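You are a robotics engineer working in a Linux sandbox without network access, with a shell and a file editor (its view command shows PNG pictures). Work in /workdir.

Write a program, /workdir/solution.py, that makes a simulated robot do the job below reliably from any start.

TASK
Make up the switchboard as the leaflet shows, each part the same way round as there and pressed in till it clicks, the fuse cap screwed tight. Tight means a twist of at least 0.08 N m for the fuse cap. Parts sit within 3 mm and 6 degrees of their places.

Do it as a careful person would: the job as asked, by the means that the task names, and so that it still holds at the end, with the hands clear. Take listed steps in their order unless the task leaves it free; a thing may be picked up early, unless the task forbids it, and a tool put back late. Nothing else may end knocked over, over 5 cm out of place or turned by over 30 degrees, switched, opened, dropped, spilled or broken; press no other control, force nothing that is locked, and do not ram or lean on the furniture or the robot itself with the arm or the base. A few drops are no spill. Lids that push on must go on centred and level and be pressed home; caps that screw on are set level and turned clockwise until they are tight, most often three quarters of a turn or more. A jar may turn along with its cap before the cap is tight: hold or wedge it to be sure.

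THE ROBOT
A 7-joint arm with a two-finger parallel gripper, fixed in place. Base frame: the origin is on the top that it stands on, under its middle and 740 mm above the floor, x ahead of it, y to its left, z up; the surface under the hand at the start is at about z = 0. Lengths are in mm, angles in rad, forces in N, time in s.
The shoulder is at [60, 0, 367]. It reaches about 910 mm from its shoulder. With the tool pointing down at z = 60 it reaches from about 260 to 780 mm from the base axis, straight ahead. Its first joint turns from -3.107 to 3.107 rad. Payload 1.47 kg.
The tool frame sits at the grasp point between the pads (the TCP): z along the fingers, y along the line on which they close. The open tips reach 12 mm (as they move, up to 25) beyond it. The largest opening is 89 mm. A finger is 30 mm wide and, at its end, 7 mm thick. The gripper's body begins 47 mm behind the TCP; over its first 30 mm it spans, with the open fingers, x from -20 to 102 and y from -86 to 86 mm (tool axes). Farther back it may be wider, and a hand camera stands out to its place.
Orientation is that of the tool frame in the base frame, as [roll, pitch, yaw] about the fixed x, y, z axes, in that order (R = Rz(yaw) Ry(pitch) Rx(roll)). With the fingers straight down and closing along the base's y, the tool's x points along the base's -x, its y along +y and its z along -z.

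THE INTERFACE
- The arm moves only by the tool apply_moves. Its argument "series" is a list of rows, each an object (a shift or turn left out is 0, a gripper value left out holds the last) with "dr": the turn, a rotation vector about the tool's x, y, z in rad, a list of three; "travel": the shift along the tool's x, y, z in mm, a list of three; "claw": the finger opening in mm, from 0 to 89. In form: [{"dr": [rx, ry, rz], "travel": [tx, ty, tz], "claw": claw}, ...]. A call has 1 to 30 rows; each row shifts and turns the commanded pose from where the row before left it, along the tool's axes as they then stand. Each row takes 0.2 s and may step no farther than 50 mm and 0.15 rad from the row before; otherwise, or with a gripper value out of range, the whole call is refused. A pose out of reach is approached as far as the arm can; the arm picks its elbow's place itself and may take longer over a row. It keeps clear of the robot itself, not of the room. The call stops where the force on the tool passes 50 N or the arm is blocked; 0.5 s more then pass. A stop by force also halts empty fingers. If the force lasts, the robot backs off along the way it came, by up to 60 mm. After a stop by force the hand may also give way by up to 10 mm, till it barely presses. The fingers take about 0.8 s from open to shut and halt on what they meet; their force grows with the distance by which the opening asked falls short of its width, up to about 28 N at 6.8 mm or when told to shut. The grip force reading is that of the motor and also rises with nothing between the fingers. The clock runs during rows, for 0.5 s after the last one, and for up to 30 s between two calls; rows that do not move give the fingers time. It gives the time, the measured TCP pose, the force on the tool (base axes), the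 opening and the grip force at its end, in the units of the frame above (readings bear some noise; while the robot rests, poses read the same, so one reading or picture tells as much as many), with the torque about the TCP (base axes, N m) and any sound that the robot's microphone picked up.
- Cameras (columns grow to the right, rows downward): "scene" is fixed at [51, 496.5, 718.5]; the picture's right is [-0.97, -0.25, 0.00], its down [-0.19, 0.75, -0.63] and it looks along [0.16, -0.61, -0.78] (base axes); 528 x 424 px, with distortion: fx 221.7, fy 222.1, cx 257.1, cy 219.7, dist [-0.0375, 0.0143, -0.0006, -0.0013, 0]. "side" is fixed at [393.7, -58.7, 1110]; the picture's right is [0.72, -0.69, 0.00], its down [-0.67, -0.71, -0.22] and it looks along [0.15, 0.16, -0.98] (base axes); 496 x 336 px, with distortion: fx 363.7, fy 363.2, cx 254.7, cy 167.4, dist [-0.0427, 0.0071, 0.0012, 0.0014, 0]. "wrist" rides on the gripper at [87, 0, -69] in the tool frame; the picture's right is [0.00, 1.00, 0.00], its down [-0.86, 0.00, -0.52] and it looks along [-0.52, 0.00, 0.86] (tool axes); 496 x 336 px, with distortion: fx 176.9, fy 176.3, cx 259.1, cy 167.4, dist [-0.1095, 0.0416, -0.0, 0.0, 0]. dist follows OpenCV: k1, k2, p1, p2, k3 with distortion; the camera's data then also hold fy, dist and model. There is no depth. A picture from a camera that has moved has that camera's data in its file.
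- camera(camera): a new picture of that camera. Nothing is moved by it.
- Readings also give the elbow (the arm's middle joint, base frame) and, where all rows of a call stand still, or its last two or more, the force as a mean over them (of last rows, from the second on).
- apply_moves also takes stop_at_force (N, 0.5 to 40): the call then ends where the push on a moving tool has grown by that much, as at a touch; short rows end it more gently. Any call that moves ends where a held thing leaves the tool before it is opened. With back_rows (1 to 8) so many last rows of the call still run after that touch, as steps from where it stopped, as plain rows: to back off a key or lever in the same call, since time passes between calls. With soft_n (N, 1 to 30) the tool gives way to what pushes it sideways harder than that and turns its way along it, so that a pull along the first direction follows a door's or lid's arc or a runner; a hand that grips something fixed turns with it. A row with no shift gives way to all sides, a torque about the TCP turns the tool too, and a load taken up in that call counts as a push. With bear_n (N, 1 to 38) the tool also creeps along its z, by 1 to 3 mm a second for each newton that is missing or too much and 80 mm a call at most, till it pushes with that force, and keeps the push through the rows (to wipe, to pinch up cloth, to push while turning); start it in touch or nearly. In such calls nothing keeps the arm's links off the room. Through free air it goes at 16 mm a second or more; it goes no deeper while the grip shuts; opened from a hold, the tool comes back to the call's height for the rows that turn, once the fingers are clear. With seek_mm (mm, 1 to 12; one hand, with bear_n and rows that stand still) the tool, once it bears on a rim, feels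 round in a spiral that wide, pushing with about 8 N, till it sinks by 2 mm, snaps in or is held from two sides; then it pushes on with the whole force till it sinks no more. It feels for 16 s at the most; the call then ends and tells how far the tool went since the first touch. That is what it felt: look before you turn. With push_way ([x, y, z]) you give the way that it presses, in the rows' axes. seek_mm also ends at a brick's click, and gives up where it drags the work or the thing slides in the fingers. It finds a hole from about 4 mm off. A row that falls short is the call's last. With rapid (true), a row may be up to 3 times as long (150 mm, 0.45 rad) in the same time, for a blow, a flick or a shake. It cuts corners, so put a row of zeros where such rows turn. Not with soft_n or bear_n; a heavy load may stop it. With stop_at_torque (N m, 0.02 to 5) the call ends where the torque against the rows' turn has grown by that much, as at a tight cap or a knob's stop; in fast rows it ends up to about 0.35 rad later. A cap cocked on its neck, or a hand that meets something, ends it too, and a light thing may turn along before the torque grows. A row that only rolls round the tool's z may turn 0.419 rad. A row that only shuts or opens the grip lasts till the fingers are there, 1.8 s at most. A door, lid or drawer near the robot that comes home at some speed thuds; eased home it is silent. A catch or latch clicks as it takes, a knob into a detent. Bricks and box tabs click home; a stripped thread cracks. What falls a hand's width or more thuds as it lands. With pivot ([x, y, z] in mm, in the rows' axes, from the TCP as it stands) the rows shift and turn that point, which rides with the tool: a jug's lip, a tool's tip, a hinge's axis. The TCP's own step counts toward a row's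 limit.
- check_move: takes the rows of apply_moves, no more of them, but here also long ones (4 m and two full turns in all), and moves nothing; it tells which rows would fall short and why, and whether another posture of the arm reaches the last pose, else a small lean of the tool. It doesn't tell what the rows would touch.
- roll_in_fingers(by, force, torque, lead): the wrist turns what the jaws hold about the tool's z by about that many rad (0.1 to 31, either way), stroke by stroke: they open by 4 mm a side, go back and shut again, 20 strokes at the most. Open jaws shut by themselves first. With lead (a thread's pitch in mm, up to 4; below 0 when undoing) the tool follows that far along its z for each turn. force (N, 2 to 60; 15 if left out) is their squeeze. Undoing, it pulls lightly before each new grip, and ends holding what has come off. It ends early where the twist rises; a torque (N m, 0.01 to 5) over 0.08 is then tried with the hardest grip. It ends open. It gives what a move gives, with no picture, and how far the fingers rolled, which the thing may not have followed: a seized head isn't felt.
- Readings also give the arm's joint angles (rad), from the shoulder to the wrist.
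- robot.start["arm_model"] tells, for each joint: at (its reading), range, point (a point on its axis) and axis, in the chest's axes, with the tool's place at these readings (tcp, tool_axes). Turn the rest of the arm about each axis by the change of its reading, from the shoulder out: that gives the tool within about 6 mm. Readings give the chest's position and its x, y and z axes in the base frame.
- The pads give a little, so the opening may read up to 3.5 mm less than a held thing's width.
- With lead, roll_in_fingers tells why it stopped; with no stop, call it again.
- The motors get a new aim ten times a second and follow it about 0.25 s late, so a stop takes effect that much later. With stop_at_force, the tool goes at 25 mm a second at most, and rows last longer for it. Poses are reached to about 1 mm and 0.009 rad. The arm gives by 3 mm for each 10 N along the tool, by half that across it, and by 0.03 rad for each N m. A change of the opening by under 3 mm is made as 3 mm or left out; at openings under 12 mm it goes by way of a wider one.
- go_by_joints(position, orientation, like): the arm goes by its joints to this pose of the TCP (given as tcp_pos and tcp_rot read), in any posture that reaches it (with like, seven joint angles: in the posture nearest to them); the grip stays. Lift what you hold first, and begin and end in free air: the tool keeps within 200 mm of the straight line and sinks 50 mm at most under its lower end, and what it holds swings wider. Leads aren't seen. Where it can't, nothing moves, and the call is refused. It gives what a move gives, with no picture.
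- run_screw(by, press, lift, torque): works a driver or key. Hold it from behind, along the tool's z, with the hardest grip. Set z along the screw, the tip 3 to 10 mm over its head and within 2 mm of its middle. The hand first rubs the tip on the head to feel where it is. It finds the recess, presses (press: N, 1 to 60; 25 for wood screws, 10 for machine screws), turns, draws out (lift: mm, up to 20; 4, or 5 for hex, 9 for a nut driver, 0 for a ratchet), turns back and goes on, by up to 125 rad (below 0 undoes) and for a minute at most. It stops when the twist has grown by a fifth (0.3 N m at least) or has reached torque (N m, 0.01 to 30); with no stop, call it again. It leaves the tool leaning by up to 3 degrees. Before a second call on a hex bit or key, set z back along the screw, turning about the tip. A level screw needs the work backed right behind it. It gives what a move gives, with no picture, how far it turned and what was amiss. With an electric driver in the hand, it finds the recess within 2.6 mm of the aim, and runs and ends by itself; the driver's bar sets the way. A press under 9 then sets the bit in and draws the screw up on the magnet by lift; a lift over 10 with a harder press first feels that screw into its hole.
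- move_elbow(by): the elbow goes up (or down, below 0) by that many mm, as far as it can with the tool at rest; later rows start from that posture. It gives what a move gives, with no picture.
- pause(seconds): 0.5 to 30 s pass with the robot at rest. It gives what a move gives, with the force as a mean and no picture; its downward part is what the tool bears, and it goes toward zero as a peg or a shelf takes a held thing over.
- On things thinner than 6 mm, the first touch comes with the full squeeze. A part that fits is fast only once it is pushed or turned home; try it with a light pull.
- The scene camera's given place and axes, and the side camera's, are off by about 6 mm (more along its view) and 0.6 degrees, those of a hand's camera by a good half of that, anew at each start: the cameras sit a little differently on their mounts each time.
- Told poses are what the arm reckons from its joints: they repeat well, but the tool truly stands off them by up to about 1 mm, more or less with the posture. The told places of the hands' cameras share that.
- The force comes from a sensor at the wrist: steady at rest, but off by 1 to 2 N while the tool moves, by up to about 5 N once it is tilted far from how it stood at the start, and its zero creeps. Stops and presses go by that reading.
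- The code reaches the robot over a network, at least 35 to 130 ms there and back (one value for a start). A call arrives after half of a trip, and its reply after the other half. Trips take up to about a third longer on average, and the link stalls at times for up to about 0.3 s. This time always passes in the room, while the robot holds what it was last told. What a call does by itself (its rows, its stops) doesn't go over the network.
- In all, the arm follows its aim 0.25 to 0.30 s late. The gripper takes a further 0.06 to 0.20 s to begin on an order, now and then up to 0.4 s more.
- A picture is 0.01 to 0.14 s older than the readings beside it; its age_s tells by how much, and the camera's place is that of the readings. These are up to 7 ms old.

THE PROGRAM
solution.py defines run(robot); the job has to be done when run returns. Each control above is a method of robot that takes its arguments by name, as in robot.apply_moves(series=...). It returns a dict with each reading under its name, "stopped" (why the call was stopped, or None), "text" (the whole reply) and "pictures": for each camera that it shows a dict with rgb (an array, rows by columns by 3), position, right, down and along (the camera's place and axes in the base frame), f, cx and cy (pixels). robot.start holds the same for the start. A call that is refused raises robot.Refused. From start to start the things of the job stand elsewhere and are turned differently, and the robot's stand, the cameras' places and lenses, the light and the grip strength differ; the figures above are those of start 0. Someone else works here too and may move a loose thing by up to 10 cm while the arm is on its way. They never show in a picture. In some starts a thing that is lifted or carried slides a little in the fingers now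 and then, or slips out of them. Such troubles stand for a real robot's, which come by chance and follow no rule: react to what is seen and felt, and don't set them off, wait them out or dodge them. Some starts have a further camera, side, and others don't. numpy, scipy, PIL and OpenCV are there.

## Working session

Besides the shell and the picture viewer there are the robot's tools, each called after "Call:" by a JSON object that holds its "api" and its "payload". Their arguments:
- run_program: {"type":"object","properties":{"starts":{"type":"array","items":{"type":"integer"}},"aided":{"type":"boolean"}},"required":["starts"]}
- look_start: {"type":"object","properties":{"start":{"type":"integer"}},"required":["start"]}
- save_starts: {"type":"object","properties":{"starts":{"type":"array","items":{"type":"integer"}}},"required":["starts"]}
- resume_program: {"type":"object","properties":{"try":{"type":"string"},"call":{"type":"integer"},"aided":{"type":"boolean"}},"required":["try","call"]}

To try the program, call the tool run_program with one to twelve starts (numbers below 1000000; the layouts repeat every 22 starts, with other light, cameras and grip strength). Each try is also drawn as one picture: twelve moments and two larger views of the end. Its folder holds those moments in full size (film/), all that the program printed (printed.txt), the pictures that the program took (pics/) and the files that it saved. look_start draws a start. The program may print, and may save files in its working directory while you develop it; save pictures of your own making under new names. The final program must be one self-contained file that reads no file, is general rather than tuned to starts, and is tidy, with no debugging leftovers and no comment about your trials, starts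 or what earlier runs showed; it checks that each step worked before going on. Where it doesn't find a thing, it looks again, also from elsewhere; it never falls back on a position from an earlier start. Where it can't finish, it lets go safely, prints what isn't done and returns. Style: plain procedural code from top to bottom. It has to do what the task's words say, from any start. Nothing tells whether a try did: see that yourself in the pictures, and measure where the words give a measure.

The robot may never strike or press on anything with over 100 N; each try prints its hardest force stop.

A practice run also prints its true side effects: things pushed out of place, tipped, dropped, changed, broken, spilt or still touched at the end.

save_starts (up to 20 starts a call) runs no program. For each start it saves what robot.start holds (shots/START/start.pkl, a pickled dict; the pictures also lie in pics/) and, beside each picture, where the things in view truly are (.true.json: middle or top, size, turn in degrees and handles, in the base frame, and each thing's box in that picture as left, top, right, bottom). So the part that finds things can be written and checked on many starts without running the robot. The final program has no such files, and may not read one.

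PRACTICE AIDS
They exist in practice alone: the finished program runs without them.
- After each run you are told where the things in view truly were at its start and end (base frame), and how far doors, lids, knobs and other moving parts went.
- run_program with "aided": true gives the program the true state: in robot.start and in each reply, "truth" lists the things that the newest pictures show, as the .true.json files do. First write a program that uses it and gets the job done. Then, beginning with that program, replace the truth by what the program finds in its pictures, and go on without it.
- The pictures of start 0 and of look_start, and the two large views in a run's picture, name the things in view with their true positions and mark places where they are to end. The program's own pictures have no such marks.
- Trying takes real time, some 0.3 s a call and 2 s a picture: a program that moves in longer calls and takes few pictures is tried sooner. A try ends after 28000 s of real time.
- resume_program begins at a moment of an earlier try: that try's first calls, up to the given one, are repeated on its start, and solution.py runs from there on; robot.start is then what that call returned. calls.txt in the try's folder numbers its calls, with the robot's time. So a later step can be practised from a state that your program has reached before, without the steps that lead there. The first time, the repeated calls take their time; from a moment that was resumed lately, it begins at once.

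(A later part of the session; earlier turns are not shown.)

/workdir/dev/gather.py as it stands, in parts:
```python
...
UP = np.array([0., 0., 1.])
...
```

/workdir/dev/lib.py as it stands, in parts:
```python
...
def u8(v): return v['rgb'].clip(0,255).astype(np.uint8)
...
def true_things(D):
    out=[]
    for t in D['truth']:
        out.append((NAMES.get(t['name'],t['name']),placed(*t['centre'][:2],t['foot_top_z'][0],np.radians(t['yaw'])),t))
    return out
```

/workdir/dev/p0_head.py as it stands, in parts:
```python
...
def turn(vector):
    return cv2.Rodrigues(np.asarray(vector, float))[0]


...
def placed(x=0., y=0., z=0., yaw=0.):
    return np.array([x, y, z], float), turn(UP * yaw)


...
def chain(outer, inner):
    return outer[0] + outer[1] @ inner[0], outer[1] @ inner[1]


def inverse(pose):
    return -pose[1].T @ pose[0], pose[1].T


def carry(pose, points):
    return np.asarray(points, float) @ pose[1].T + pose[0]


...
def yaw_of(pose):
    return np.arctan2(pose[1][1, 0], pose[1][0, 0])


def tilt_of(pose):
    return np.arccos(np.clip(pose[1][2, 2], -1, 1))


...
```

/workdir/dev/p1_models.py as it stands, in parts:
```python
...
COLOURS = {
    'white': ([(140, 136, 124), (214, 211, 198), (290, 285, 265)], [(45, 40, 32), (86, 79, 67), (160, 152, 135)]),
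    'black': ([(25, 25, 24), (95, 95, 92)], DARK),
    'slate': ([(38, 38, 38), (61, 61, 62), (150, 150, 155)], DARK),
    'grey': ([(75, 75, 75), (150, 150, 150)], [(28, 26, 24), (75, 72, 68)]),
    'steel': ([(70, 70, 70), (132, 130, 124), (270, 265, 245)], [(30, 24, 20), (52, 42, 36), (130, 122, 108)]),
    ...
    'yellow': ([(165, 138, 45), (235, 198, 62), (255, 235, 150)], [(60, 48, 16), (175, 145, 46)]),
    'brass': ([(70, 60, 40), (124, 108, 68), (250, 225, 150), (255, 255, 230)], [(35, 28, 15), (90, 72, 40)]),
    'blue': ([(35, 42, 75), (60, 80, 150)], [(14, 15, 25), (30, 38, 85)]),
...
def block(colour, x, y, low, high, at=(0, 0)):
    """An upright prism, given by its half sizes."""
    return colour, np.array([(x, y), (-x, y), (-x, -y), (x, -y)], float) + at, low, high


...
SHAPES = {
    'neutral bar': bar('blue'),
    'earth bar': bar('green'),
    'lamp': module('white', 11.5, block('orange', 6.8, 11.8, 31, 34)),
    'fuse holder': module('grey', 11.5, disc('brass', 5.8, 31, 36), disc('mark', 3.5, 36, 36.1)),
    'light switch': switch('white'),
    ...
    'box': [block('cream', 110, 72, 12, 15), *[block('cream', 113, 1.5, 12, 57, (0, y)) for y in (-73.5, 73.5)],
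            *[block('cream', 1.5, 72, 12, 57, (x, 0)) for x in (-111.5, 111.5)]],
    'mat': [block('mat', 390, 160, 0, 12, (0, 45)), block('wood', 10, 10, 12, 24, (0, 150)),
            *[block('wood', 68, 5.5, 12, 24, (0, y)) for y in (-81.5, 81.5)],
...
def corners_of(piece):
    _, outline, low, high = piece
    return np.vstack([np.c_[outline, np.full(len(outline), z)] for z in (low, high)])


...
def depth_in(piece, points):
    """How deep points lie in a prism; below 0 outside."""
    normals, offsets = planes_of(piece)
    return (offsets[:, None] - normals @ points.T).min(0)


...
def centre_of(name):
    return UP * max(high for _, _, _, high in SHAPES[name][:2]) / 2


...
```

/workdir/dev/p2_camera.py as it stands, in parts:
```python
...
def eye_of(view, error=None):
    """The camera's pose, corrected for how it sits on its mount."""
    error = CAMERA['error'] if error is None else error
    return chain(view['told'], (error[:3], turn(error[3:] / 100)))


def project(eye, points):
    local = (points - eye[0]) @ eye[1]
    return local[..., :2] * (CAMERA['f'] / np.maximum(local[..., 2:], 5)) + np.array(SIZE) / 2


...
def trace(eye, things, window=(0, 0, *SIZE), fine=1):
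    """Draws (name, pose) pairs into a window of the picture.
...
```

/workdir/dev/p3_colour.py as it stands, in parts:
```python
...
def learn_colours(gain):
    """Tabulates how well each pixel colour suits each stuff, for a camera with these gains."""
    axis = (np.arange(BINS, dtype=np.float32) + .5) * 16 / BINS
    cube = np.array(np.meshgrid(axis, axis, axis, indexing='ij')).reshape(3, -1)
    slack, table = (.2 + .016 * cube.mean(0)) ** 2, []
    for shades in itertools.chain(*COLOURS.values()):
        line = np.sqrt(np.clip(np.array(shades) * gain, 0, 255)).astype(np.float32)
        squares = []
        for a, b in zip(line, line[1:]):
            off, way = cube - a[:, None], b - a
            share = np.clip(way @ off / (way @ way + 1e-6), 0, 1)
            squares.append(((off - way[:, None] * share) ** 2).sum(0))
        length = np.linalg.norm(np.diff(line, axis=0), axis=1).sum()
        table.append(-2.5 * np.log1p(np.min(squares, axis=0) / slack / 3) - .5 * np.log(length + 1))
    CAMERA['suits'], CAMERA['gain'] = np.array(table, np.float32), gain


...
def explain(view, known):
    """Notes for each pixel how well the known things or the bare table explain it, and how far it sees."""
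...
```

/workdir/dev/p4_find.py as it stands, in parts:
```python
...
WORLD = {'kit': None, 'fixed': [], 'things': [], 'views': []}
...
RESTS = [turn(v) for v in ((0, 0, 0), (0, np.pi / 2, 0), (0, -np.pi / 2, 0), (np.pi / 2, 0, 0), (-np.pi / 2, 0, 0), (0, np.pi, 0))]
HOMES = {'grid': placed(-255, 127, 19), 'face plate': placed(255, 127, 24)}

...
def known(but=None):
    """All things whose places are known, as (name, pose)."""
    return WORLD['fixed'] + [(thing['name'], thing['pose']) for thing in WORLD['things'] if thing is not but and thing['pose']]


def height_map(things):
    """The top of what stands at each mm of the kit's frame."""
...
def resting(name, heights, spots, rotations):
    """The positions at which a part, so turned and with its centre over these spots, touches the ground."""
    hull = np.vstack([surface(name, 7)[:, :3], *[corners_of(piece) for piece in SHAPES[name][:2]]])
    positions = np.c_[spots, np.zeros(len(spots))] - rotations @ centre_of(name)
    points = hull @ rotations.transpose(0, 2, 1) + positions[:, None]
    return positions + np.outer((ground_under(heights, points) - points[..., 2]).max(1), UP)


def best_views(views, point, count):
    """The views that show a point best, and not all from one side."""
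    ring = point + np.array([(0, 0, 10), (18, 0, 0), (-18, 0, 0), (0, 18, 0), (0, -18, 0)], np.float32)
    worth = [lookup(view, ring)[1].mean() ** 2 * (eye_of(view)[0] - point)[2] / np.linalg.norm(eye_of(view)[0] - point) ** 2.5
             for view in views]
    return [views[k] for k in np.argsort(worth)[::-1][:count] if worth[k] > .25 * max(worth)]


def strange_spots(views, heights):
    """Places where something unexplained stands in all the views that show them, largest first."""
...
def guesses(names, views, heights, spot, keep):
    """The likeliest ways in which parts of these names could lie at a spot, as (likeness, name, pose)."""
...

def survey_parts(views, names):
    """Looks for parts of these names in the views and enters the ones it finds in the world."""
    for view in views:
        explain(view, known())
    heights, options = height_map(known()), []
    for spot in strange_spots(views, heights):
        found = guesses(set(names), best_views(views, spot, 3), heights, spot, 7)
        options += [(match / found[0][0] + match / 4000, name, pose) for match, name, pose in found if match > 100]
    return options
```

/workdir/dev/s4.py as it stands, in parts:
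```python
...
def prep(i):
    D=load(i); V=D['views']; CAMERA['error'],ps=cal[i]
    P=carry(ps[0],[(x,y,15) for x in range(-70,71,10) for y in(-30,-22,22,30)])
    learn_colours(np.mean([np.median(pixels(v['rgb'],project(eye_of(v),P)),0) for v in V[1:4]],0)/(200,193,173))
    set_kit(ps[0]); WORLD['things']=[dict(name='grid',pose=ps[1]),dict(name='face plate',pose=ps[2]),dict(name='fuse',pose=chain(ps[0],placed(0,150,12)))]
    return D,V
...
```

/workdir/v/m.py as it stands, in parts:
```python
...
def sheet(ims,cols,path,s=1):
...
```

View /workdir/v/a.png

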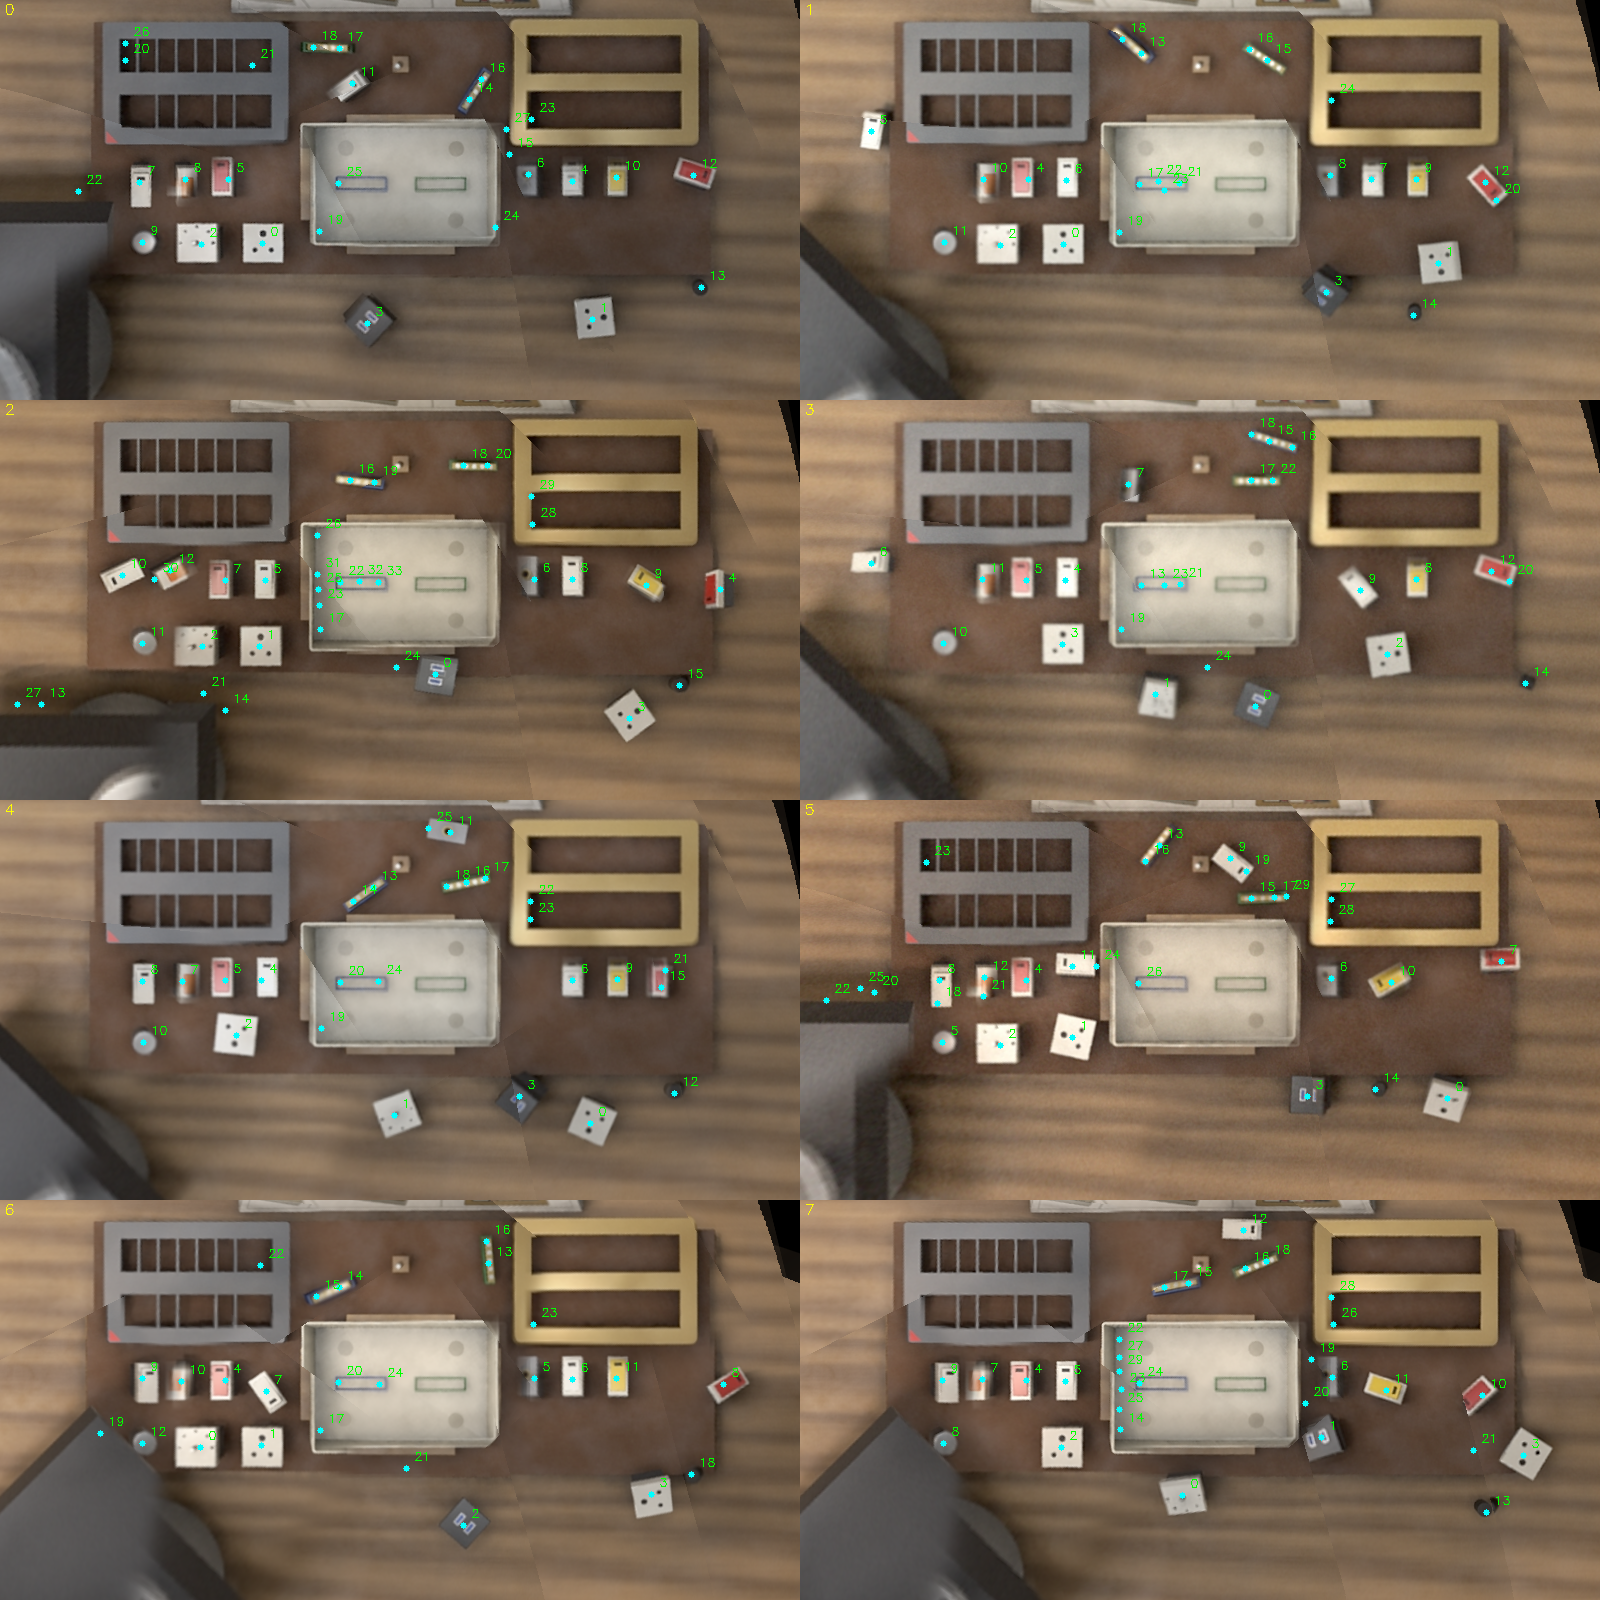

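```bash
cd /workdir; python3 - <<'E'
s=open('dev/p1_models.py').read()
s=s.replace('''for x in (-111.5, 111.5)]],
    'mat\'''','''for x in (-111.5, 111.5)],
            block('blue', 32, 8, 15, 15.2, (-50, 0)), block('green', 32, 8, 15, 15.2, (50, 0))],
    'mat\'''')
open('dev/p1_models.py','w').write(s)
E
cat > dev/s5.py <<'E'
exec(open('/workdir/dev/s4.py').read())
PARTS=['neutral bar','earth bar','lamp','fuse holder','light switch','bell push','fan regulator','socket','charger','power switch','knob','fuse cap']
for i in map(int,sys.argv[1:]):
    D,V=prep(i); V=V[1:12]; t=time.time()
    for v in V: explain(v,known())
    H=height_map(known()); TT=true_things(D)
    for s in strange_spots(V,H):
        g=guesses(PARTS,best_views(V,s,3),H,s,7); p=carry(inverse(WORLD['kit']),s)
        n,tp,tt=min(TT,key=lambda x:np.linalg.norm(x[1][0][:2]-s[:2]))
        d=np.linalg.norm(tp[0][:2]-s[:2])
        c=carry(g[0][2],centre_of(g[0][1]))
        print(p[:2].round(),'%s t%d e%.1f,%.1f y%.0f'%(n,tt['tilt'],*(c-tt['centre'])[:2],(np.degrees(yaw_of(g[0][2]))-tt['yaw']+180)%360-180) if d<30 else '-','||',*['%s %d t%d;'%(n,m,np.degrees(tilt_of(p))) for m,n,p in g[:4]])
    print(i,'%.1fs'%(time.time()-t))
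E
python3 dev/s5.py 11 3
```

```text
[ -46. -150.] charger t0 e0.5,0.3 y-0 || charger 4983 t1; charger 3626 t172; socket 3018 t179; fan regulator 2598 t176;
[  47. -165.] socket t0 e0.0,0.5 y0 || socket 4937 t0; fan regulator 4388 t2; charger 4101 t5; light switch 2503 t1;
[ 203. -147.] socket t0 e-0.2,0.1 y-1 || socket 4762 t1; fan regulator 4218 t1; charger 3812 t0; light switch 2115 t2;
[-168.  -68.] fan regulator t0 e-0.5,-0.0 y90 || fan regulator 4757 t0; socket 4312 t1; charger 3150 t1; light switch 2292 t4;
[-168.    5.] light switch t0 e-0.0,-0.1 y1 || light switch 2453 t1; bell push 2139 t1; power switch 2099 t1; lamp 2086 t1;
[-216.    6.] power switch t0 e-0.2,-0.5 y-179 || power switch 2017 t3; lamp 1380 t2; light switch 826 t3; bell push 705 t4;
[431. -42.] power switch t85 e2.5,1.5 y-2 || lamp 3192 t86; fuse holder 3188 t85; fuse holder 3187 t85; lamp 3184 t85;
[168.   6.] fuse holder t0 e0.3,0.3 y-179 || fuse holder 2861 t0; light switch 1559 t2; knob 942 t89; fuse holder 609 t84;
[215.   6.] light switch t0 e0.3,-0.1 y2 || light switch 2606 t0; power switch 1994 t2; lamp 1985 t3; bell push 1822 t1;
[-322.    5.] light switch t0 e0.6,0.8 y0 || light switch 2522 t0; power switch 2184 t0; lamp 2178 t0; bell push 2159 t0;
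[-430.    5.] lamp t83 e-0.8,-0.2 y4 || light switch 1540 t80; light switch 1513 t80; bell push 1469 t80; power switch 1460 t80;
[305.  10.] bell push t0 e1.1,0.5 y-179 || bell push 1133 t2; lamp 612 t2; knob -286 t79; fuse cap -434 t172;
[-460. -154.] - || neutral bar -73 t130; earth bar -86 t131; neutral bar -93 t132; earth bar -127 t131;
[-321.  -74.] - || knob 1292 t2; knob 1278 t178; knob 731 t70; fuse cap -526 t144;
[-67.   0.] - || knob 598 t168; knob 581 t9; knob 273 t96; light switch 50 t15;
[-32.  -0.] - || knob 572 t174; knob 563 t3; knob 312 t96; light switch 81 t7;
[ 315. -127.] - || fuse cap 506 t7; fuse cap 503 t94; fuse cap 491 t173; knob -373 t62;
[  16. -115.] - || knob 30 t118; fuse cap -484 t165; fuse cap -583 t93; neutral bar -701 t105;
[-99. -57.] - || knob 390 t56; knob 385 t179; knob 359 t3; fuse cap 238 t96;
[140.  30.] - || knob 741 t67; light switch 268 t88; fuse cap 238 t162; fuse cap 213 t14;
[ 78. 176.] earth bar t0 e-0.5,0.3 y180 || earth bar 89 t2; fuse cap -524 t91; knob -554 t88; fuse cap -581 t176;
[ 60. 122.] neutral bar t0 e1.1,1.4 y-178 || neutral bar 146 t5; knob -7 t83; earth bar -142 t2; fuse cap -232 t84;
[ 73. 146.] neutral bar t0 e12.9,-5.2 y-148 || knob -46 t100; fuse cap -246 t92; fuse cap -261 t8; fuse cap -280 t172;
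[ 97. -61.] - || knob -139 t175; knob -153 t98; knob -163 t3; fuse cap -587 t3;
[ 51. 183.] earth bar t0 e-0.1,0.9 y1 || earth bar 78 t1; fuse cap -665 t89; knob -685 t90; fuse cap -719 t178;
[49. 99.] neutral bar t0 e-15.5,10.6 y-88 || knob -6 t96; fuse cap -118 t174; fuse cap -125 t86; fuse cap -150 t2;
[-101.   58.] - || fuse cap -249 t165; knob -250 t81; knob -259 t159; fuse cap -269 t12;
[46. -0.] - || knob 166 t174; knob 144 t93; knob 136 t2; light switch 7 t5;
[  -7. -106.] - || knob -267 t118; fuse cap -373 t164; fuse cap -405 t78; earth bar -621 t104;
[-101.  -27.] - || knob 418 t64; knob 233 t168; knob 130 t9; fuse cap -42 t175;
[-102.   -2.] - || knob 100 t61; fuse cap -329 t163; fuse cap -365 t18; fuse cap -371 t97;
[-432. -147.] - || knob -35 t98; fuse cap -88 t163; neutral bar -130 t128; neutral bar -195 t122;
[70. -1.] - || knob 190 t176; knob 184 t3; knob 109 t94; light switch -197 t6;
[-228. -147.] - || neutral bar -52 t125; earth bar -108 t121; earth bar -151 t128; neutral bar -180 t132;
[-396.   13.] - || fuse cap 282 t172; knob 35 t117; fuse cap -123 t92; earth bar -651 t98;
[   1. -174.] - || knob 221 t62; fuse cap -533 t92; fuse cap -549 t13; fuse cap -590 t167;
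11 8.7s
[  45. -113.] charger t0 e1.6,-0.4 y-180 || charger 4397 t2; charger 2994 t173; fuse holder 2328 t84; fuse holder 2294 t87;
[-175.  -78.] socket t0 e-0.6,-0.5 y0 || socket 4675 t3; fan regulator 4219 t2; charger 2897 t7; light switch 2141 t8;
[-247.  -78.] fan regulator t0 e-0.4,-0.6 y1 || fan regulator 4440 t1; socket 3924 t4; lamp 2067 t10; charger 1885 t5;
[ 287. -168.] socket t0 e0.1,-0.3 y-0 || socket 4651 t2; fan regulator 4101 t2; charger 3667 t4; light switch 1945 t5;
[400.  -6.] power switch t49 e0.7,-5.8 y178 || power switch 2004 t62; power switch 1628 t70; knob 751 t117; power switch 389 t94;
[-168.    5.] light switch t0 e0.2,-2.0 y2 || light switch 2450 t6; power switch 2177 t1; bell push 2117 t1; lamp 2074 t4;
[168.   5.] fuse holder t0 e0.2,-0.1 y1 || fuse holder 2761 t2; light switch 1477 t1; knob 938 t99; lamp 666 t2;
[-218.    5.] power switch t0 e-0.6,-0.9 y179 || power switch 1720 t1; lamp 962 t0; light switch 481 t2; bell push 108 t1;
[215.   6.] light switch t0 e0.7,-0.4 y2 || light switch 2429 t0; lamp 1646 t3; power switch 1489 t1; fuse holder 1410 t6;
[308.  -1.] bell push t0 e0.8,-0.7 y1 || bell push 1292 t1; lamp 691 t1; knob -213 t93; power switch -408 t5;
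[-346.   11.] light switch t0 e-0.3,-0.4 y2 || light switch 2006 t3; power switch 1782 t2; bell push 1762 t2; lamp 1646 t1;
[-322.  -74.] - || knob 1217 t1; knob 1209 t177; knob 680 t89; fuse cap -495 t147;
[-287.   17.] lamp t0 e0.0,0.2 y-0 || lamp 1824 t0; bell push 1412 t2; power switch 1273 t2; light switch 979 t1;
[-59.   1.] - || knob 674 t163; knob 646 t13; knob 339 t97; light switch 66 t12;
[-27.   1.] - || knob 665 t4; knob 628 t177; knob 589 t53; light switch 48 t6;
[-448. -151.] - || earth bar -87 t128; earth bar -109 t135; neutral bar -112 t124; neutral bar -113 t121;
[-218. -158.] - || earth bar -257 t132; neutral bar -288 t125; earth bar -325 t135; neutral bar -352 t131;
[ 349. -127.] - || fuse cap 502 t177; fuse cap 498 t1; fuse cap 437 t86; knob -359 t63;
[-62. 130.] neutral bar t0 e-0.3,0.7 y1 || neutral bar -37 t2; knob -194 t91; fuse cap -396 t4; fuse cap -415 t173;
[-99. -56.] - || knob 488 t62; knob 299 t174; knob 267 t5; fuse cap 214 t94;
[ 80. 149.] earth bar t0 e0.2,9.1 y179 || earth bar 38 t3; fuse cap -490 t95; fuse cap -499 t18; fuse cap -505 t164;
[-32. 126.] neutral bar t0 e-5.0,-24.5 y-34 || fuse cap -99 t103; fuse cap -117 t159; fuse cap -117 t17; knob -356 t93;
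[110. 148.] earth bar t0 e-0.3,-0.8 y-1 || earth bar 464 t2; fuse cap -493 t161; fuse cap -508 t13; fuse cap -520 t94;
[-245. -137.] - || neutral bar -41 t130; earth bar -47 t129; neutral bar -76 t124; earth bar -83 t129;
[64. -1.] - || knob 242 t3; knob 238 t173; knob 128 t88; light switch -50 t10;
[-101.  -26.] - || knob 371 t72; knob 302 t159; knob 260 t16; fuse cap 159 t95;
[  -5. -104.] - || knob -492 t62; fuse cap -626 t172; fuse cap -647 t88; earth bar -740 t99;
[-102.   -7.] - || knob 75 t155; knob -26 t117; fuse cap -304 t163; fuse cap -305 t17;
[-103.   61.] - || fuse cap -289 t167; fuse cap -293 t15; fuse cap -323 t86; knob -329 t88;
[-478. -151.] - || neutral bar -59 t135; earth bar -63 t129; earth bar -66 t140; neutral bar -109 t132;
[35. -1.] - || knob 257 t177; knob 213 t0; knob 136 t91; light switch -25 t3;
[165.  75.] - || fuse cap -592 t118; fuse cap -668 t175; fuse cap -670 t4; earth bar -884 t116;
[164. 109.] - || fuse cap -424 t152; fuse cap -429 t27; fuse cap -452 t105; knob -979 t97;
[-306.    6.] lamp t0 e-10.9,15.6 y100 || knob 136 t104; knob -61 t22; knob -62 t153; fuse cap -608 t89;
[-102.   11.] - || knob 49 t156; knob -83 t61; fuse cap -415 t15; fuse cap -444 t166;
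3 9.4s
```

```bash
cd /workdir; cat >> dev/p3_colour.py <<'E'


# ---------------------------------------------------------------- matching by drawing

def blur(image, width):
    return cv2.GaussianBlur(image, (0, 0), width).reshape(image.shape)


def compare(view, name, pose):
    """Draws a part, each face in the shade that suits the view best.

    Returns the fine detail of the picture there, what the drawing leaves of it, and how the drawing changes with the pose.
    """
    eye, fine = eye_of(view), 3
    spots = project(eye, carry(pose, np.vstack([corners_of(piece) for piece in SHAPES[name]])))
    left, top, right, bottom = window = np.r_[spots.min(0) - 5, spots.max(0) + 6].clip(0, SIZE * 2).astype(int)
    if min(right - left, bottom - top) < 8:
        return np.zeros(0), np.zeros(0), np.zeros((6, 0))
    near, faces, stuffs, _ = trace(eye, [(name, pose)], window, fine)
    picture, (v, u) = view['rgb'][top:bottom, left:right], np.mgrid[top:bottom, left:right]
    cells = np.arange(u.size).reshape(u.shape).repeat(fine, 0).repeat(fine, 1)
    cover = np.bincount((cells * len(stuffs) + faces).ravel(), minlength=u.size * len(stuffs))
    cover = blur(np.float32(cover / fine ** 2).reshape(*u.shape, -1), .62)
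    depth = 1 / np.maximum(cv2.dilate(near, np.ones((13, 13)))[1::fine, 1::fine], 1e-4)
    bare = np.float32(cover[..., :1] > .97)
    behind = blur(picture * bare, 1.2) / (blur(bare, 1.2) + 1e-9)
    used = (bare[..., 0] == 0) & (depth < view['range'][top:bottom, left:right])
    shares, rest = cover[used][:, 1:], (picture - cover[..., :1] * behind)[used]
    nominal = np.array([np.mean(shades[:3], 0) for shades in itertools.chain(*COLOURS.values())])[stuffs[1:]] * CAMERA['gain']
    shades = np.linalg.solve(shares.T @ shares + .2 * np.eye(len(nominal)), shares.T @ rest + .2 * nominal)
    drawing = np.float32(cover[..., :1] * behind + cover[..., 1:] @ shades)
    x, y = (u - SIZE[0] / 2) / CAMERA['f'], (v - SIZE[1] / 2) / CAMERA['f']
    arm = np.dstack([x, y, 1 + 0 * x]) * depth[..., None] @ eye[1].T + eye[0] - carry(pose, centre_of(name))
    slope_v, slope_u = (np.gradient(drawing, axis=k) - cover[..., :1] * np.gradient(behind, axis=k) for k in (0, 1))
    pull = np.stack([slope_u, slope_v, -slope_u * x[..., None] - slope_v * y[..., None]], -1) @ eye[1].T
    pull *= (-CAMERA['f'] / depth)[..., None, None]
    slopes = np.concatenate([pull, np.cross(arm[:, :, None], pull) / 20], -1).reshape(*u.shape, 18)
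    stack, mask = np.float32(np.dstack([picture, picture - drawing, slopes])), np.float32(used[..., None])
    detail = (stack - blur(stack * mask, 2.5) / (blur(mask, 2.5) + 1e-9))[used]
    return detail[:, :3].ravel(), detail[:, 3:6].ravel(), detail[:, 6:].reshape(-1, 6).T


def align(views, name, pose, play, axes=np.eye(3), rounds=7):
    """Moves a part till its drawing matches the views. Returns the pose and the share of detail that it explains.

    play tells how far it may shift and turn (in 0.05 rad) along and about the axes.
    """
    frame_of = np.kron(np.eye(2), axes)
    springs, moved, centre = frame_of @ np.diag(1 / np.square(play)) @ frame_of.T, np.zeros(6), centre_of(name)
    for _ in range(rounds):
        detail, miss, slopes = (np.concatenate(parts, -1) for parts in zip(*[compare(view, name, pose) for view in views]))
        if len(miss) < 90:
            return pose, 0.
        scale = 4 + 2 * np.median(abs(miss))
        weighted = slopes / (scale ** 2 + miss ** 2 / 4) / 10
        step = np.linalg.solve(weighted @ slopes.T + springs, weighted @ miss - springs @ moved)
        step *= min(1.2, 1.5 / abs(step).max())
        rotation = turn(step[3:] / 20) @ pose[1]
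        pose, moved = (carry(pose, centre) + step[:3] - rotation @ centre, rotation), moved + step
        if abs(step).max() < .04:
            break
    return pose, 1 - (abs(miss) ** 1.5).sum() / (abs(detail) ** 1.5).sum()
E
cat > dev/s6.py <<'E'
exec(open('/workdir/dev/s4.py').read())
E={}; ims=[]
for i in map(int,sys.argv[1:]):
    D,V=prep(i); V=V[1:]; t=time.time()
    for v in V: explain(v,known())
    for n,p,tt in true_things(D):
        if tt['tilt'] or n in('grid','face plate','fuse'): continue
        vs=best_views(V,p[0]+UP*15,3); out=[]
        for fl in (0,np.pi)+((np.pi/2,) if n in('socket','fan regulator') else ()):
            q=(p[0]+np.r_[RANDOM.normal(size=2)*.8,0],turn(UP*(fl+RANDOM.normal()*.04))@p[1])
            out.append(align(vs,n,q,(3,3,.05,.02,.02,3)))
        q=out[0][0]
        E.setdefault(n,[]).append([*((q[0]-p[0])@p[1])[:2],np.degrees(yaw_of(chain(inverse(p),q))),out[0][1],out[0][1]-max(o[1] for o in out[1:])])
        if len(ims)<60 and n in('neutral bar','earth bar','bell push','lamp','fan regulator'):
            for v in vs[:2]:
                c=project(eye_of(v),p[0]+UP*15).astype(int)-28; c=c.clip(0,[544-56,368-56]); im=cv2.resize(u8(v)[c[1]:c[1]+56,c[0]:c[0]+56],None,fx=3,fy=3,interpolation=cv2.INTER_CUBIC); ims.append(im)
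    print(i,'%.1fs'%(time.time()-t))
for n,e in E.items():
    e=np.array(e); print(n,len(e),'mean',e.mean(0).round(2),'sd',e.std(0).round(2),'min',e.min(0)[3:].round(3))
sheet(ims,10,'v/a.png',1)
E
python3 dev/s6.py 0 3 8 11 12 18 20 21
```

```text
0 1.6s
3 1.5s
8 1.6s
11 1.8s
12 2.0s
18 1.6s
20 1.8s
21 1.7s
neutral bar 8 mean [-0.08  0.18  0.14  0.84  0.  ] sd [0.29 0.69 0.23 0.02 0.  ] min [ 0.801 -0.003]
earth bar 8 mean [ 0.03  0.19 -0.03  0.82 -0.  ] sd [0.54 0.41 0.36 0.02 0.  ] min [ 0.763 -0.007]
lamp 7 mean [-0.05  0.07 -0.14  0.86  0.  ] sd [0.33 0.44 0.2  0.02 0.  ] min [ 0.825 -0.001]
fuse holder 8 mean [-0.2  -0.05 -0.1   0.77 -0.  ] sd [0.51 0.57 0.41 0.06 0.01] min [ 0.678 -0.02 ]
light switch 24 mean [-0.13 -0.04  0.12  0.81  0.12] sd [0.59 0.46 0.37 0.07 0.05] min [ 0.556 -0.125]
bell push 8 mean [ 0.15  0.02 -0.15  0.77  0.09] sd [0.39 0.7  0.35 0.05 0.01] min [0.648 0.071]
fan regulator 8 mean [ 0.05  0.09 -0.12  0.86  0.05] sd [0.45 0.48 0.09 0.03 0.01] min [0.797 0.031]
socket 14 mean [-0.04 -0.17 -0.11  0.87  0.23] sd [0.72 0.45 0.24 0.03 0.02] min [0.791 0.188]
charger 7 mean [-0.03 -0.25 -0.13  0.74  0.  ] sd [0.5  0.59 0.39 0.02 0.  ] min [ 0.698 -0.001]
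power switch 14 mean [ 0.05  0.02 -0.12  0.77  0.02] sd [0.67 0.53 0.23 0.03 0.01] min [0.709 0.013]
```

View /workdir/v/a.png

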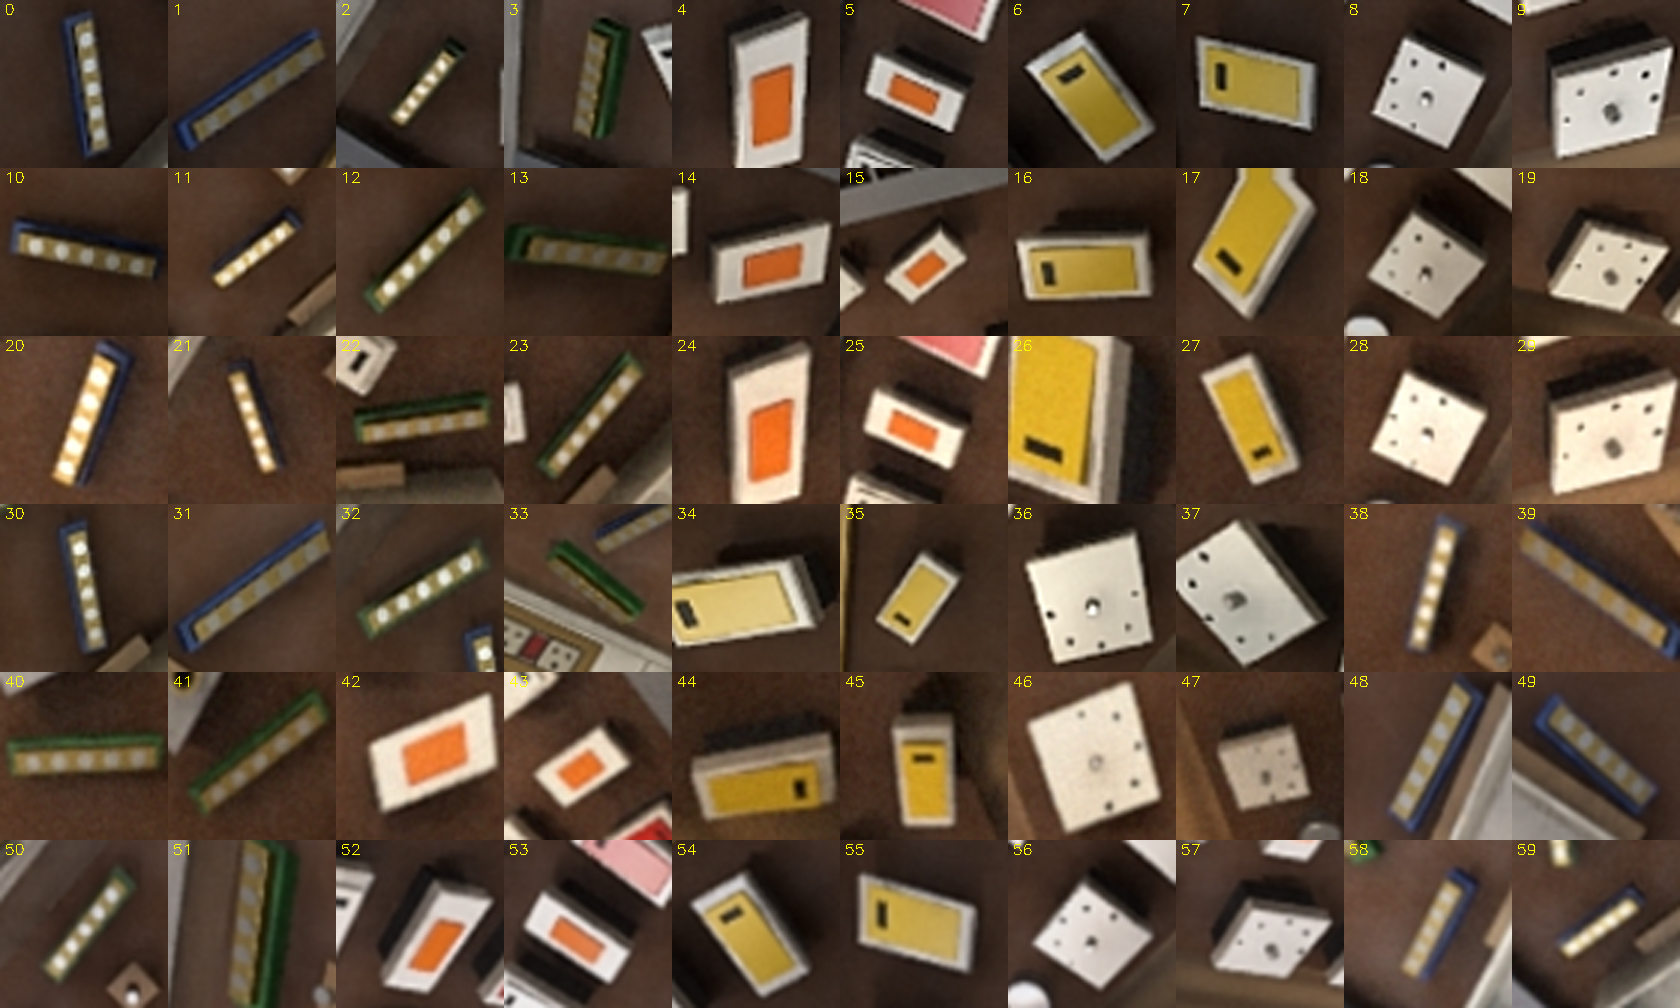

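```bash
cd /workdir; python3 - <<'E'
s=open('dev/p3_colour.py').read()
a=s.index("    for shades in itertools.chain(*COLOURS.values()):\n        line"); b=s.index("    CAMERA['suits'], CAMERA['gain']")
s=s[:a]+'''    for name, both in COLOURS.items():
        for shades in map(np.array, both):
            grey, squares = shades.mean(1)[:, None], []
            for vividness in (.87, 1, 1.13) if name in ('mat', 'wood') else (.55, .7, .85, 1, 1.12, 1.24):
                line = np.sqrt(np.clip((grey + vividness * (shades - grey)) * gain, 0, 255)).astype(np.float32)
                for a, b in zip(line, line[1:]):
                    off, way = cube - a[:, None], b - a
                    share = np.clip(way @ off / (way @ way + 1e-6), 0, 1)
                    squares.append(((off - way[:, None] * share) ** 2).sum(0))
            length = np.linalg.norm(np.diff(np.sqrt(shades), axis=0), axis=1).sum()
            table.append(-2.5 * np.log1p(np.min(squares, axis=0) / slack / 3) - .5 * np.log(length + 1))
'''+s[b:]
open('dev/p3_colour.py','w').write(s)
s=open('dev/p1_models.py').read()
s=s.replace("'brass': ([(70, 60, 40), (124, 108, 68), (250, 225, 150), (255, 255, 230)]","'brass': ([(70, 60, 35), (124, 106, 58), (240, 205, 120), (255, 255, 230)]")
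open('dev/p1_models.py','w').write(s)
s=open('dev/p4_find.py').read()
a=s.index("def survey_parts")
s=s[:a]+'''def turns_of(name):
    """The turns about its upright that leave a part's outline as it is."""
    wide = name in ('fan regulator', 'socket', 'charger')
    return np.arange(4) * np.pi / 2 if wide else (0, np.pi) if name in ('light switch', 'power switch', 'bell push') else (0,)


def polish(name, views, heights, pose):
    """The exact pose of a part that lies about so, its marks the right way round, and how well it matches."""
    spot, loose = carry(pose, centre_of(name))[None, :2], (3, 3, 1, 2, 2, 3)
    rest = max(RESTS, key=lambda rest: rest[2] @ pose[1][2])
    axis = np.cross(pose[1] @ rest[2], UP)
    level = turn(axis * np.arcsin(np.linalg.norm(axis)) / (np.linalg.norm(axis) + 1e-9)) @ pose[1]
    fits = []
    if np.linalg.norm(axis) < .25:
        flat = resting(name, heights, spot, level[None])[0][0], level
        fits += [align(views, name, chain(flat, placed(yaw=yaw)), (3, 3, .2, .01, .01, 3)) for yaw in turns_of(name)]
    if np.linalg.norm(axis) > .06:
        for yaw in turns_of(name):
            fit, share = align(views, name, chain(pose, placed(yaw=yaw)), loose, rounds=12)
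            fits.append((fit, share - .02))
    return max(fits, key=lambda fit: fit[1])


def survey_parts(views, wanted):
    """Finds as many as it can of the wanted parts (a list of names). Returns (name, pose) pairs."""
    for view in views:
        explain(view, known())
    heights, table, taken = height_map(known()), [], []
    for spot in strange_spots(views, heights):
        if any(depth_in(piece, carry(inverse(pose), [spot]))[0] > -8 for name, pose in taken for piece in SHAPES[name]):
            continue
        near = best_views(views, spot, 3)
        found, row = guesses(set(wanted), near, heights, spot, 8), {}
        for match, name, pose in found:
            fullness = match / SIZES[name]
            if fullness > .1 and match > .7 * found[0][0] and name not in row:
                pose, share = polish(name, near, heights, pose)
                row[name] = (share + .3 * min(fullness, 1.5) + .5 * match / found[0][0], pose, share, fullness)
        best = max(row, key=lambda name: row[name][0], default=None)
        if best and row[best][2] > .3:
            table.append(row)
            taken.append((best, row[best][1]))
    return table
'''
s=s.replace("HOMES = {","SIZES = {name: 1.3 * cv2.contourArea(np.float32(pieces[0][1])) for name, pieces in SHAPES.items()}\nHOMES = {")
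open('dev/p4_find.py','w').write(s)
E
cat > dev/s5.py <<'E'
exec(open('/workdir/dev/s4.py').read())
PARTS=['neutral bar','earth bar','lamp','fuse holder','light switch','bell push','fan regulator','socket','charger','power switch','knob','fuse cap']
for i in map(int,sys.argv[1:]):
    D,V=prep(i); V=V[1:12]; t=time.time(); TT=true_things(D)
    for row in survey_parts(V,PARTS):
        g=sorted(row.items(),key=lambda x:-x[1][0]); c=carry(g[0][1][1],centre_of(g[0][0])); p=carry(inverse(WORLD['kit']),c)
        n,tp,tt=min(TT,key=lambda x:np.linalg.norm(x[1][0][:2]-c[:2]))
        d=np.linalg.norm(tp[0][:2]-c[:2]); ye=(np.degrees(yaw_of(g[0][1][1]))-tt['yaw']+180)%360-180
        if n in('lamp','fuse holder','charger') or 'bar' in n: ye=(ye+90)%180-90
        if d<1.8 and n==g[0][0] and abs(ye)<2 and tt['tilt']==0 and tilt_of(g[0][1][1])<.02 and g[0][1][2]>.65 and g[0][1][3]>.5 and (len(g)<2 or g[0][1][0]-g[1][1][0]>.05): continue
        print(p.round(),'%s t%d e%.1f,%.1f y%.0f'%(n,tt['tilt'],*(c-tt['centre'])[:2],ye) if d<30 else '-','||',*['%s %.2f s%.2f f%.2f t%d;'%(n,r[0],r[2],r[3],np.degrees(tilt_of(r[1]))) for n,r in g[:3]])
    print(i,'%.1fs'%(time.time()-t))
E
export OMP_NUM_THREADS=1 OPENBLAS_NUM_THREADS=1; python3 dev/s5.py 11 3 0 > /tmp/a & python3 dev/s5.py 5 13 9 >/tmp/b; wait; cat /tmp/a /tmp/b
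```

```text
[-466. -151.  132.] - || charger 1.61 s0.66 f1.76 t0;
[  50. -163.   16.] socket t0 e0.3,0.3 y1 || charger 1.40 s0.61 f1.36 t0; socket 0.95 s0.00 f1.75 t0; fan regulator 0.88 s0.00 f1.51 t0;
[433. -44.  11.] power switch t85 e1.4,1.2 y1 || lamp 1.79 s0.84 f2.41 t79; fuse holder 1.77 s0.83 f2.36 t79; power switch 1.75 s0.82 f2.30 t78;
[219.   5.  29.] light switch t0 e0.2,0.1 y0 || power switch 1.71 s0.85 f1.57 t0; lamp 1.52 s0.67 f1.54 t3; light switch 0.95 s0.00 f1.90 t0;
[-433.    9.   22.] lamp t83 e-0.1,0.3 y2 || lamp 1.60 s0.79 f1.05 t81; light switch 1.59 s0.77 f1.05 t81; bell push 1.56 s0.77 f1.02 t81;
[ 315. -126.   10.] - || fuse cap 1.34 s0.46 f1.25 t4;
[-222.  228.   14.] - || knob 0.97 s0.40 f0.25 t92;
11 11.7s
[ 287. -163.   16.] socket t0 e0.3,-0.7 y-1 || charger 1.39 s0.61 f1.29 t0; socket 0.95 s0.00 f1.68 t0; fan regulator 0.87 s0.00 f1.45 t0;
[401.  -7.  17.] power switch t49 e-0.1,-3.4 y1 || power switch 1.68 s0.77 f1.38 t51;
[219.   5.  29.] light switch t0 e-0.1,-0.9 y-0 || lamp 1.45 s0.69 f1.29 t0; light switch 0.95 s0.00 f1.77 t0; power switch 0.72 s0.00 f1.24 t0;
[ 349. -127.    9.] - || fuse cap 1.56 s0.62 f1.48 t4;
3 12.3s
[219.   5.  29.] light switch t0 e0.8,-1.9 y-0 || light switch 1.78 s0.83 f1.82 t1; bell push 1.73 s0.83 f1.65 t1; lamp 1.49 s0.66 f1.45 t3;
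[366.   9.  29.] power switch t0 e0.6,-2.4 y0 || power switch 1.69 s0.81 f1.28 t1;
[-272.    6.   28.] lamp t0 e-0.5,0.5 y-1 || bell push 1.42 s0.60 f1.34 t3; lamp 0.84 s-0.11 f1.61 t0; power switch 0.58 s-0.15 f1.20 t0;
[272.   5.  29.] bell push t0 e0.8,-1.9 y-0 || bell push 1.69 s0.82 f1.24 t1;
[-320.  -72.   20.] - || knob 1.65 s0.70 f1.59 t176;
0 13.0s
[ -51. -137.   22.] fan regulator t20 e0.4,0.9 y0 || fan regulator 1.72 s0.77 f1.73 t19; socket 1.42 s0.65 f1.31 t19; charger 0.82 s0.00 f1.39 t0;
[237. -87.  27.] socket t0 e-1.4,0.3 y-0 || charger 1.43 s0.65 f1.34 t0; socket 0.95 s0.00 f1.77 t0; fan regulator 0.91 s0.00 f1.63 t0;
[-409.   26.   19.] light switch t30 e-1.9,-1.2 y-179 || light switch 1.26 s0.40 f1.20 t16; knob 1.18 s0.37 f1.42 t32; lamp 1.18 s0.38 f1.12 t18;
[ 409. -124.    9.] - || fuse cap 1.27 s0.54 f0.77 t177;
5 12.6s
[ -15. -113.   29.] fan regulator t0 e0.1,0.8 y0 || fan regulator 1.81 s0.86 f1.75 t2; socket 1.64 s0.73 f1.58 t2; charger 1.52 s0.73 f1.34 t2;
[-438.   30.    9.] light switch t85 e-0.9,1.1 y21 || light switch 1.63 s0.68 f1.95 t82; bell push 1.61 s0.67 f1.91 t82; power switch 1.61 s0.68 f1.90 t82;
[ 78. 172.  28.] fuse holder t0 e-0.1,-0.6 y-0 || fuse holder 1.74 s0.87 f1.21 t1; light switch 1.40 s0.62 f1.09 t1;
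[218.   5.  28.] light switch t0 e-0.1,0.0 y-0 || light switch 1.81 s0.86 f1.64 t0; bell push 1.78 s0.86 f1.53 t0; power switch 1.75 s0.87 f1.46 t0;
[   3. -101.   31.] fan regulator t0 e21.2,-3.0 y-74 || knob 1.36 s0.70 f0.52 t95;
13 12.1s
[ 313. -136.   20.] socket t22 e-0.2,-1.1 y1 || socket 1.65 s0.76 f1.45 t20; fan regulator 1.25 s0.56 f1.13 t18; charger 0.95 s0.00 f1.60 t0;
[407.  -0.  20.] power switch t23 e0.7,1.2 y-1 || power switch 1.27 s0.74 f0.32 t23; knob 1.13 s0.46 f0.56 t69;
[-320.  -74.   19.] - || knob 1.50 s0.61 f1.29 t2;
[ 366. -112.   20.] - || fuse cap 1.77 s0.82 f1.69 t1;
9 11.5s
```

```bash
cd /workdir; python3 - <<'E'
s=open('dev/p3_colour.py').read()
s=s.replace("(depth < view['range'][top:bottom, left:right])","(depth < view['range'][top:bottom, left:right].clip(0, 2000))")
s=s.replace("    slope_v, slope_u =","    arm *= used[..., None]\n    slope_v, slope_u =")
open('dev/p3_colour.py','w').write(s)
s=open('dev/p4_find.py').read()
a=s.index("def polish"); b=s.index("def survey_parts")
s=s[:a]+'''def polish(name, views, heights, pose):
    """The exact pose of a part that lies about so, its marks the right way round, and how well it matches."""
    fits = []
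    for yaw in turns_of(name):
        if tilt_of(pose) < .25:
            level = turn(UP * (yaw_of(pose) + yaw))
            flat = resting(name, heights, carry(pose, centre_of(name))[None, :2], level[None])[0][0], level
            fits.append(align(views, name, flat, (3, 3, .2, .01, .01, 3)))
        if tilt_of(pose) > .1:
            fit, share = align(views, name, chain(pose, placed(yaw=yaw)), (3, 3, 1, 2, 2, 3), rounds=12)
            fits.append((fit, share - .03))
    return max(fits, key=lambda fit: fit[1])


'''+s[b:]
open('dev/p4_find.py','w').write(s)
E
export OMP_NUM_THREADS=1 OPENBLAS_NUM_THREADS=1; python3 dev/s5.py 11 3 0 1 6 8 10 > /tmp/a & python3 dev/s5.py 5 13 9 12 18 20 21 >/tmp/b; wait; cat /tmp/a /tmp/b
```

```text
Traceback (most recent call last):
  File "/workdir/dev/s5.py", line 5, in <module>
    for row in survey_parts(V,PARTS):
               ~~~~~~~~~~~~^^^^^^^^^
  File "/workdir/dev/p4_find.py", line 184, in survey_parts
    pose, share = polish(name, near, heights, pose)
                  ~~~~~~^^^^^^^^^^^^^^^^^^^^^^^^^^^
  File "/workdir/dev/p4_find.py", line 164, in polish
    fits.append(align(views, name, flat, (3, 3, .2, .01, .01, 3)))
                ~~~~~^^^^^^^^^^^^^^^^^^^^^^^^^^^^^^^^^^^^^^^^^^^^
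  File "/workdir/dev/p3_colour.py", line 130, in align
    detail, miss, slopes = (np.concatenate(parts, -1) for parts in zip(*[compare(view, name, pose) for view in views]))
                                                                         ~~~~~~~^^^^^^^^^^^^^^^^^^
  File "/workdir/dev/p3_colour.py", line 97, in compare
    near, faces, stuffs, _ = trace(eye, [(name, pose)], window, fine)
                             ~~~~~^^^^^^^^^^^^^^^^^^^^^^^^^^^^^^^^^^^
  File "/workdir/dev/p2_camera.py", line 50, in trace
    own = chain(inverse(pose), eye)
                ~~~~~~~^^^^^^
  File "/workdir/dev/p0_head.py", line 42, in inverse
    return -pose[1].T @ pose[0], pose[1].T
           ~~~~~~~~~~~^~~~~~~~~
ValueError: matmul: Input operand 1 does not have enough dimensions (has 0, gufunc core with signature (n?,k),(k,m?)->(n?,m?) requires 1)
Traceback (most recent call last):
  File "/workdir/dev/s5.py", line 5, in <module>
    for row in survey_parts(V,PARTS):
               ~~~~~~~~~~~~^^^^^^^^^
  File "/workdir/dev/p4_find.py", line 184, in survey_parts
    pose, share = polish(name, near, heights, pose)
                  ~~~~~~^^^^^^^^^^^^^^^^^^^^^^^^^^^
  File "/workdir/dev/p4_find.py", line 164, in polish
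    fits.append(align(views, name, flat, (3, 3, .2, .01, .01, 3)))
                ~~~~~^^^^^^^^^^^^^^^^^^^^^^^^^^^^^^^^^^^^^^^^^^^^
  File "/workdir/dev/p3_colour.py", line 130, in align
    detail, miss, slopes = (np.concatenate(parts, -1) for parts in zip(*[compare(view, name, pose) for view in views]))
                                                                         ~~~~~~~^^^^^^^^^^^^^^^^^^
  File "/workdir/dev/p3_colour.py", line 97, in compare
    near, faces, stuffs, _ = trace(eye, [(name, pose)], window, fine)
                             ~~~~~^^^^^^^^^^^^^^^^^^^^^^^^^^^^^^^^^^^
  File "/workdir/dev/p2_camera.py", line 50, in trace
    own = chain(inverse(pose), eye)
                ~~~~~~~^^^^^^
  File "/workdir/dev/p0_head.py", line 42, in inverse
    return -pose[1].T @ pose[0], pose[1].T
           ~~~~~~~~~~~^~~~~~~~~
ValueError: matmul: Input operand 1 does not have enough dimensions (has 0, gufunc core with signature (n?,k),(k,m?)->(n?,m?) requires 1)
```

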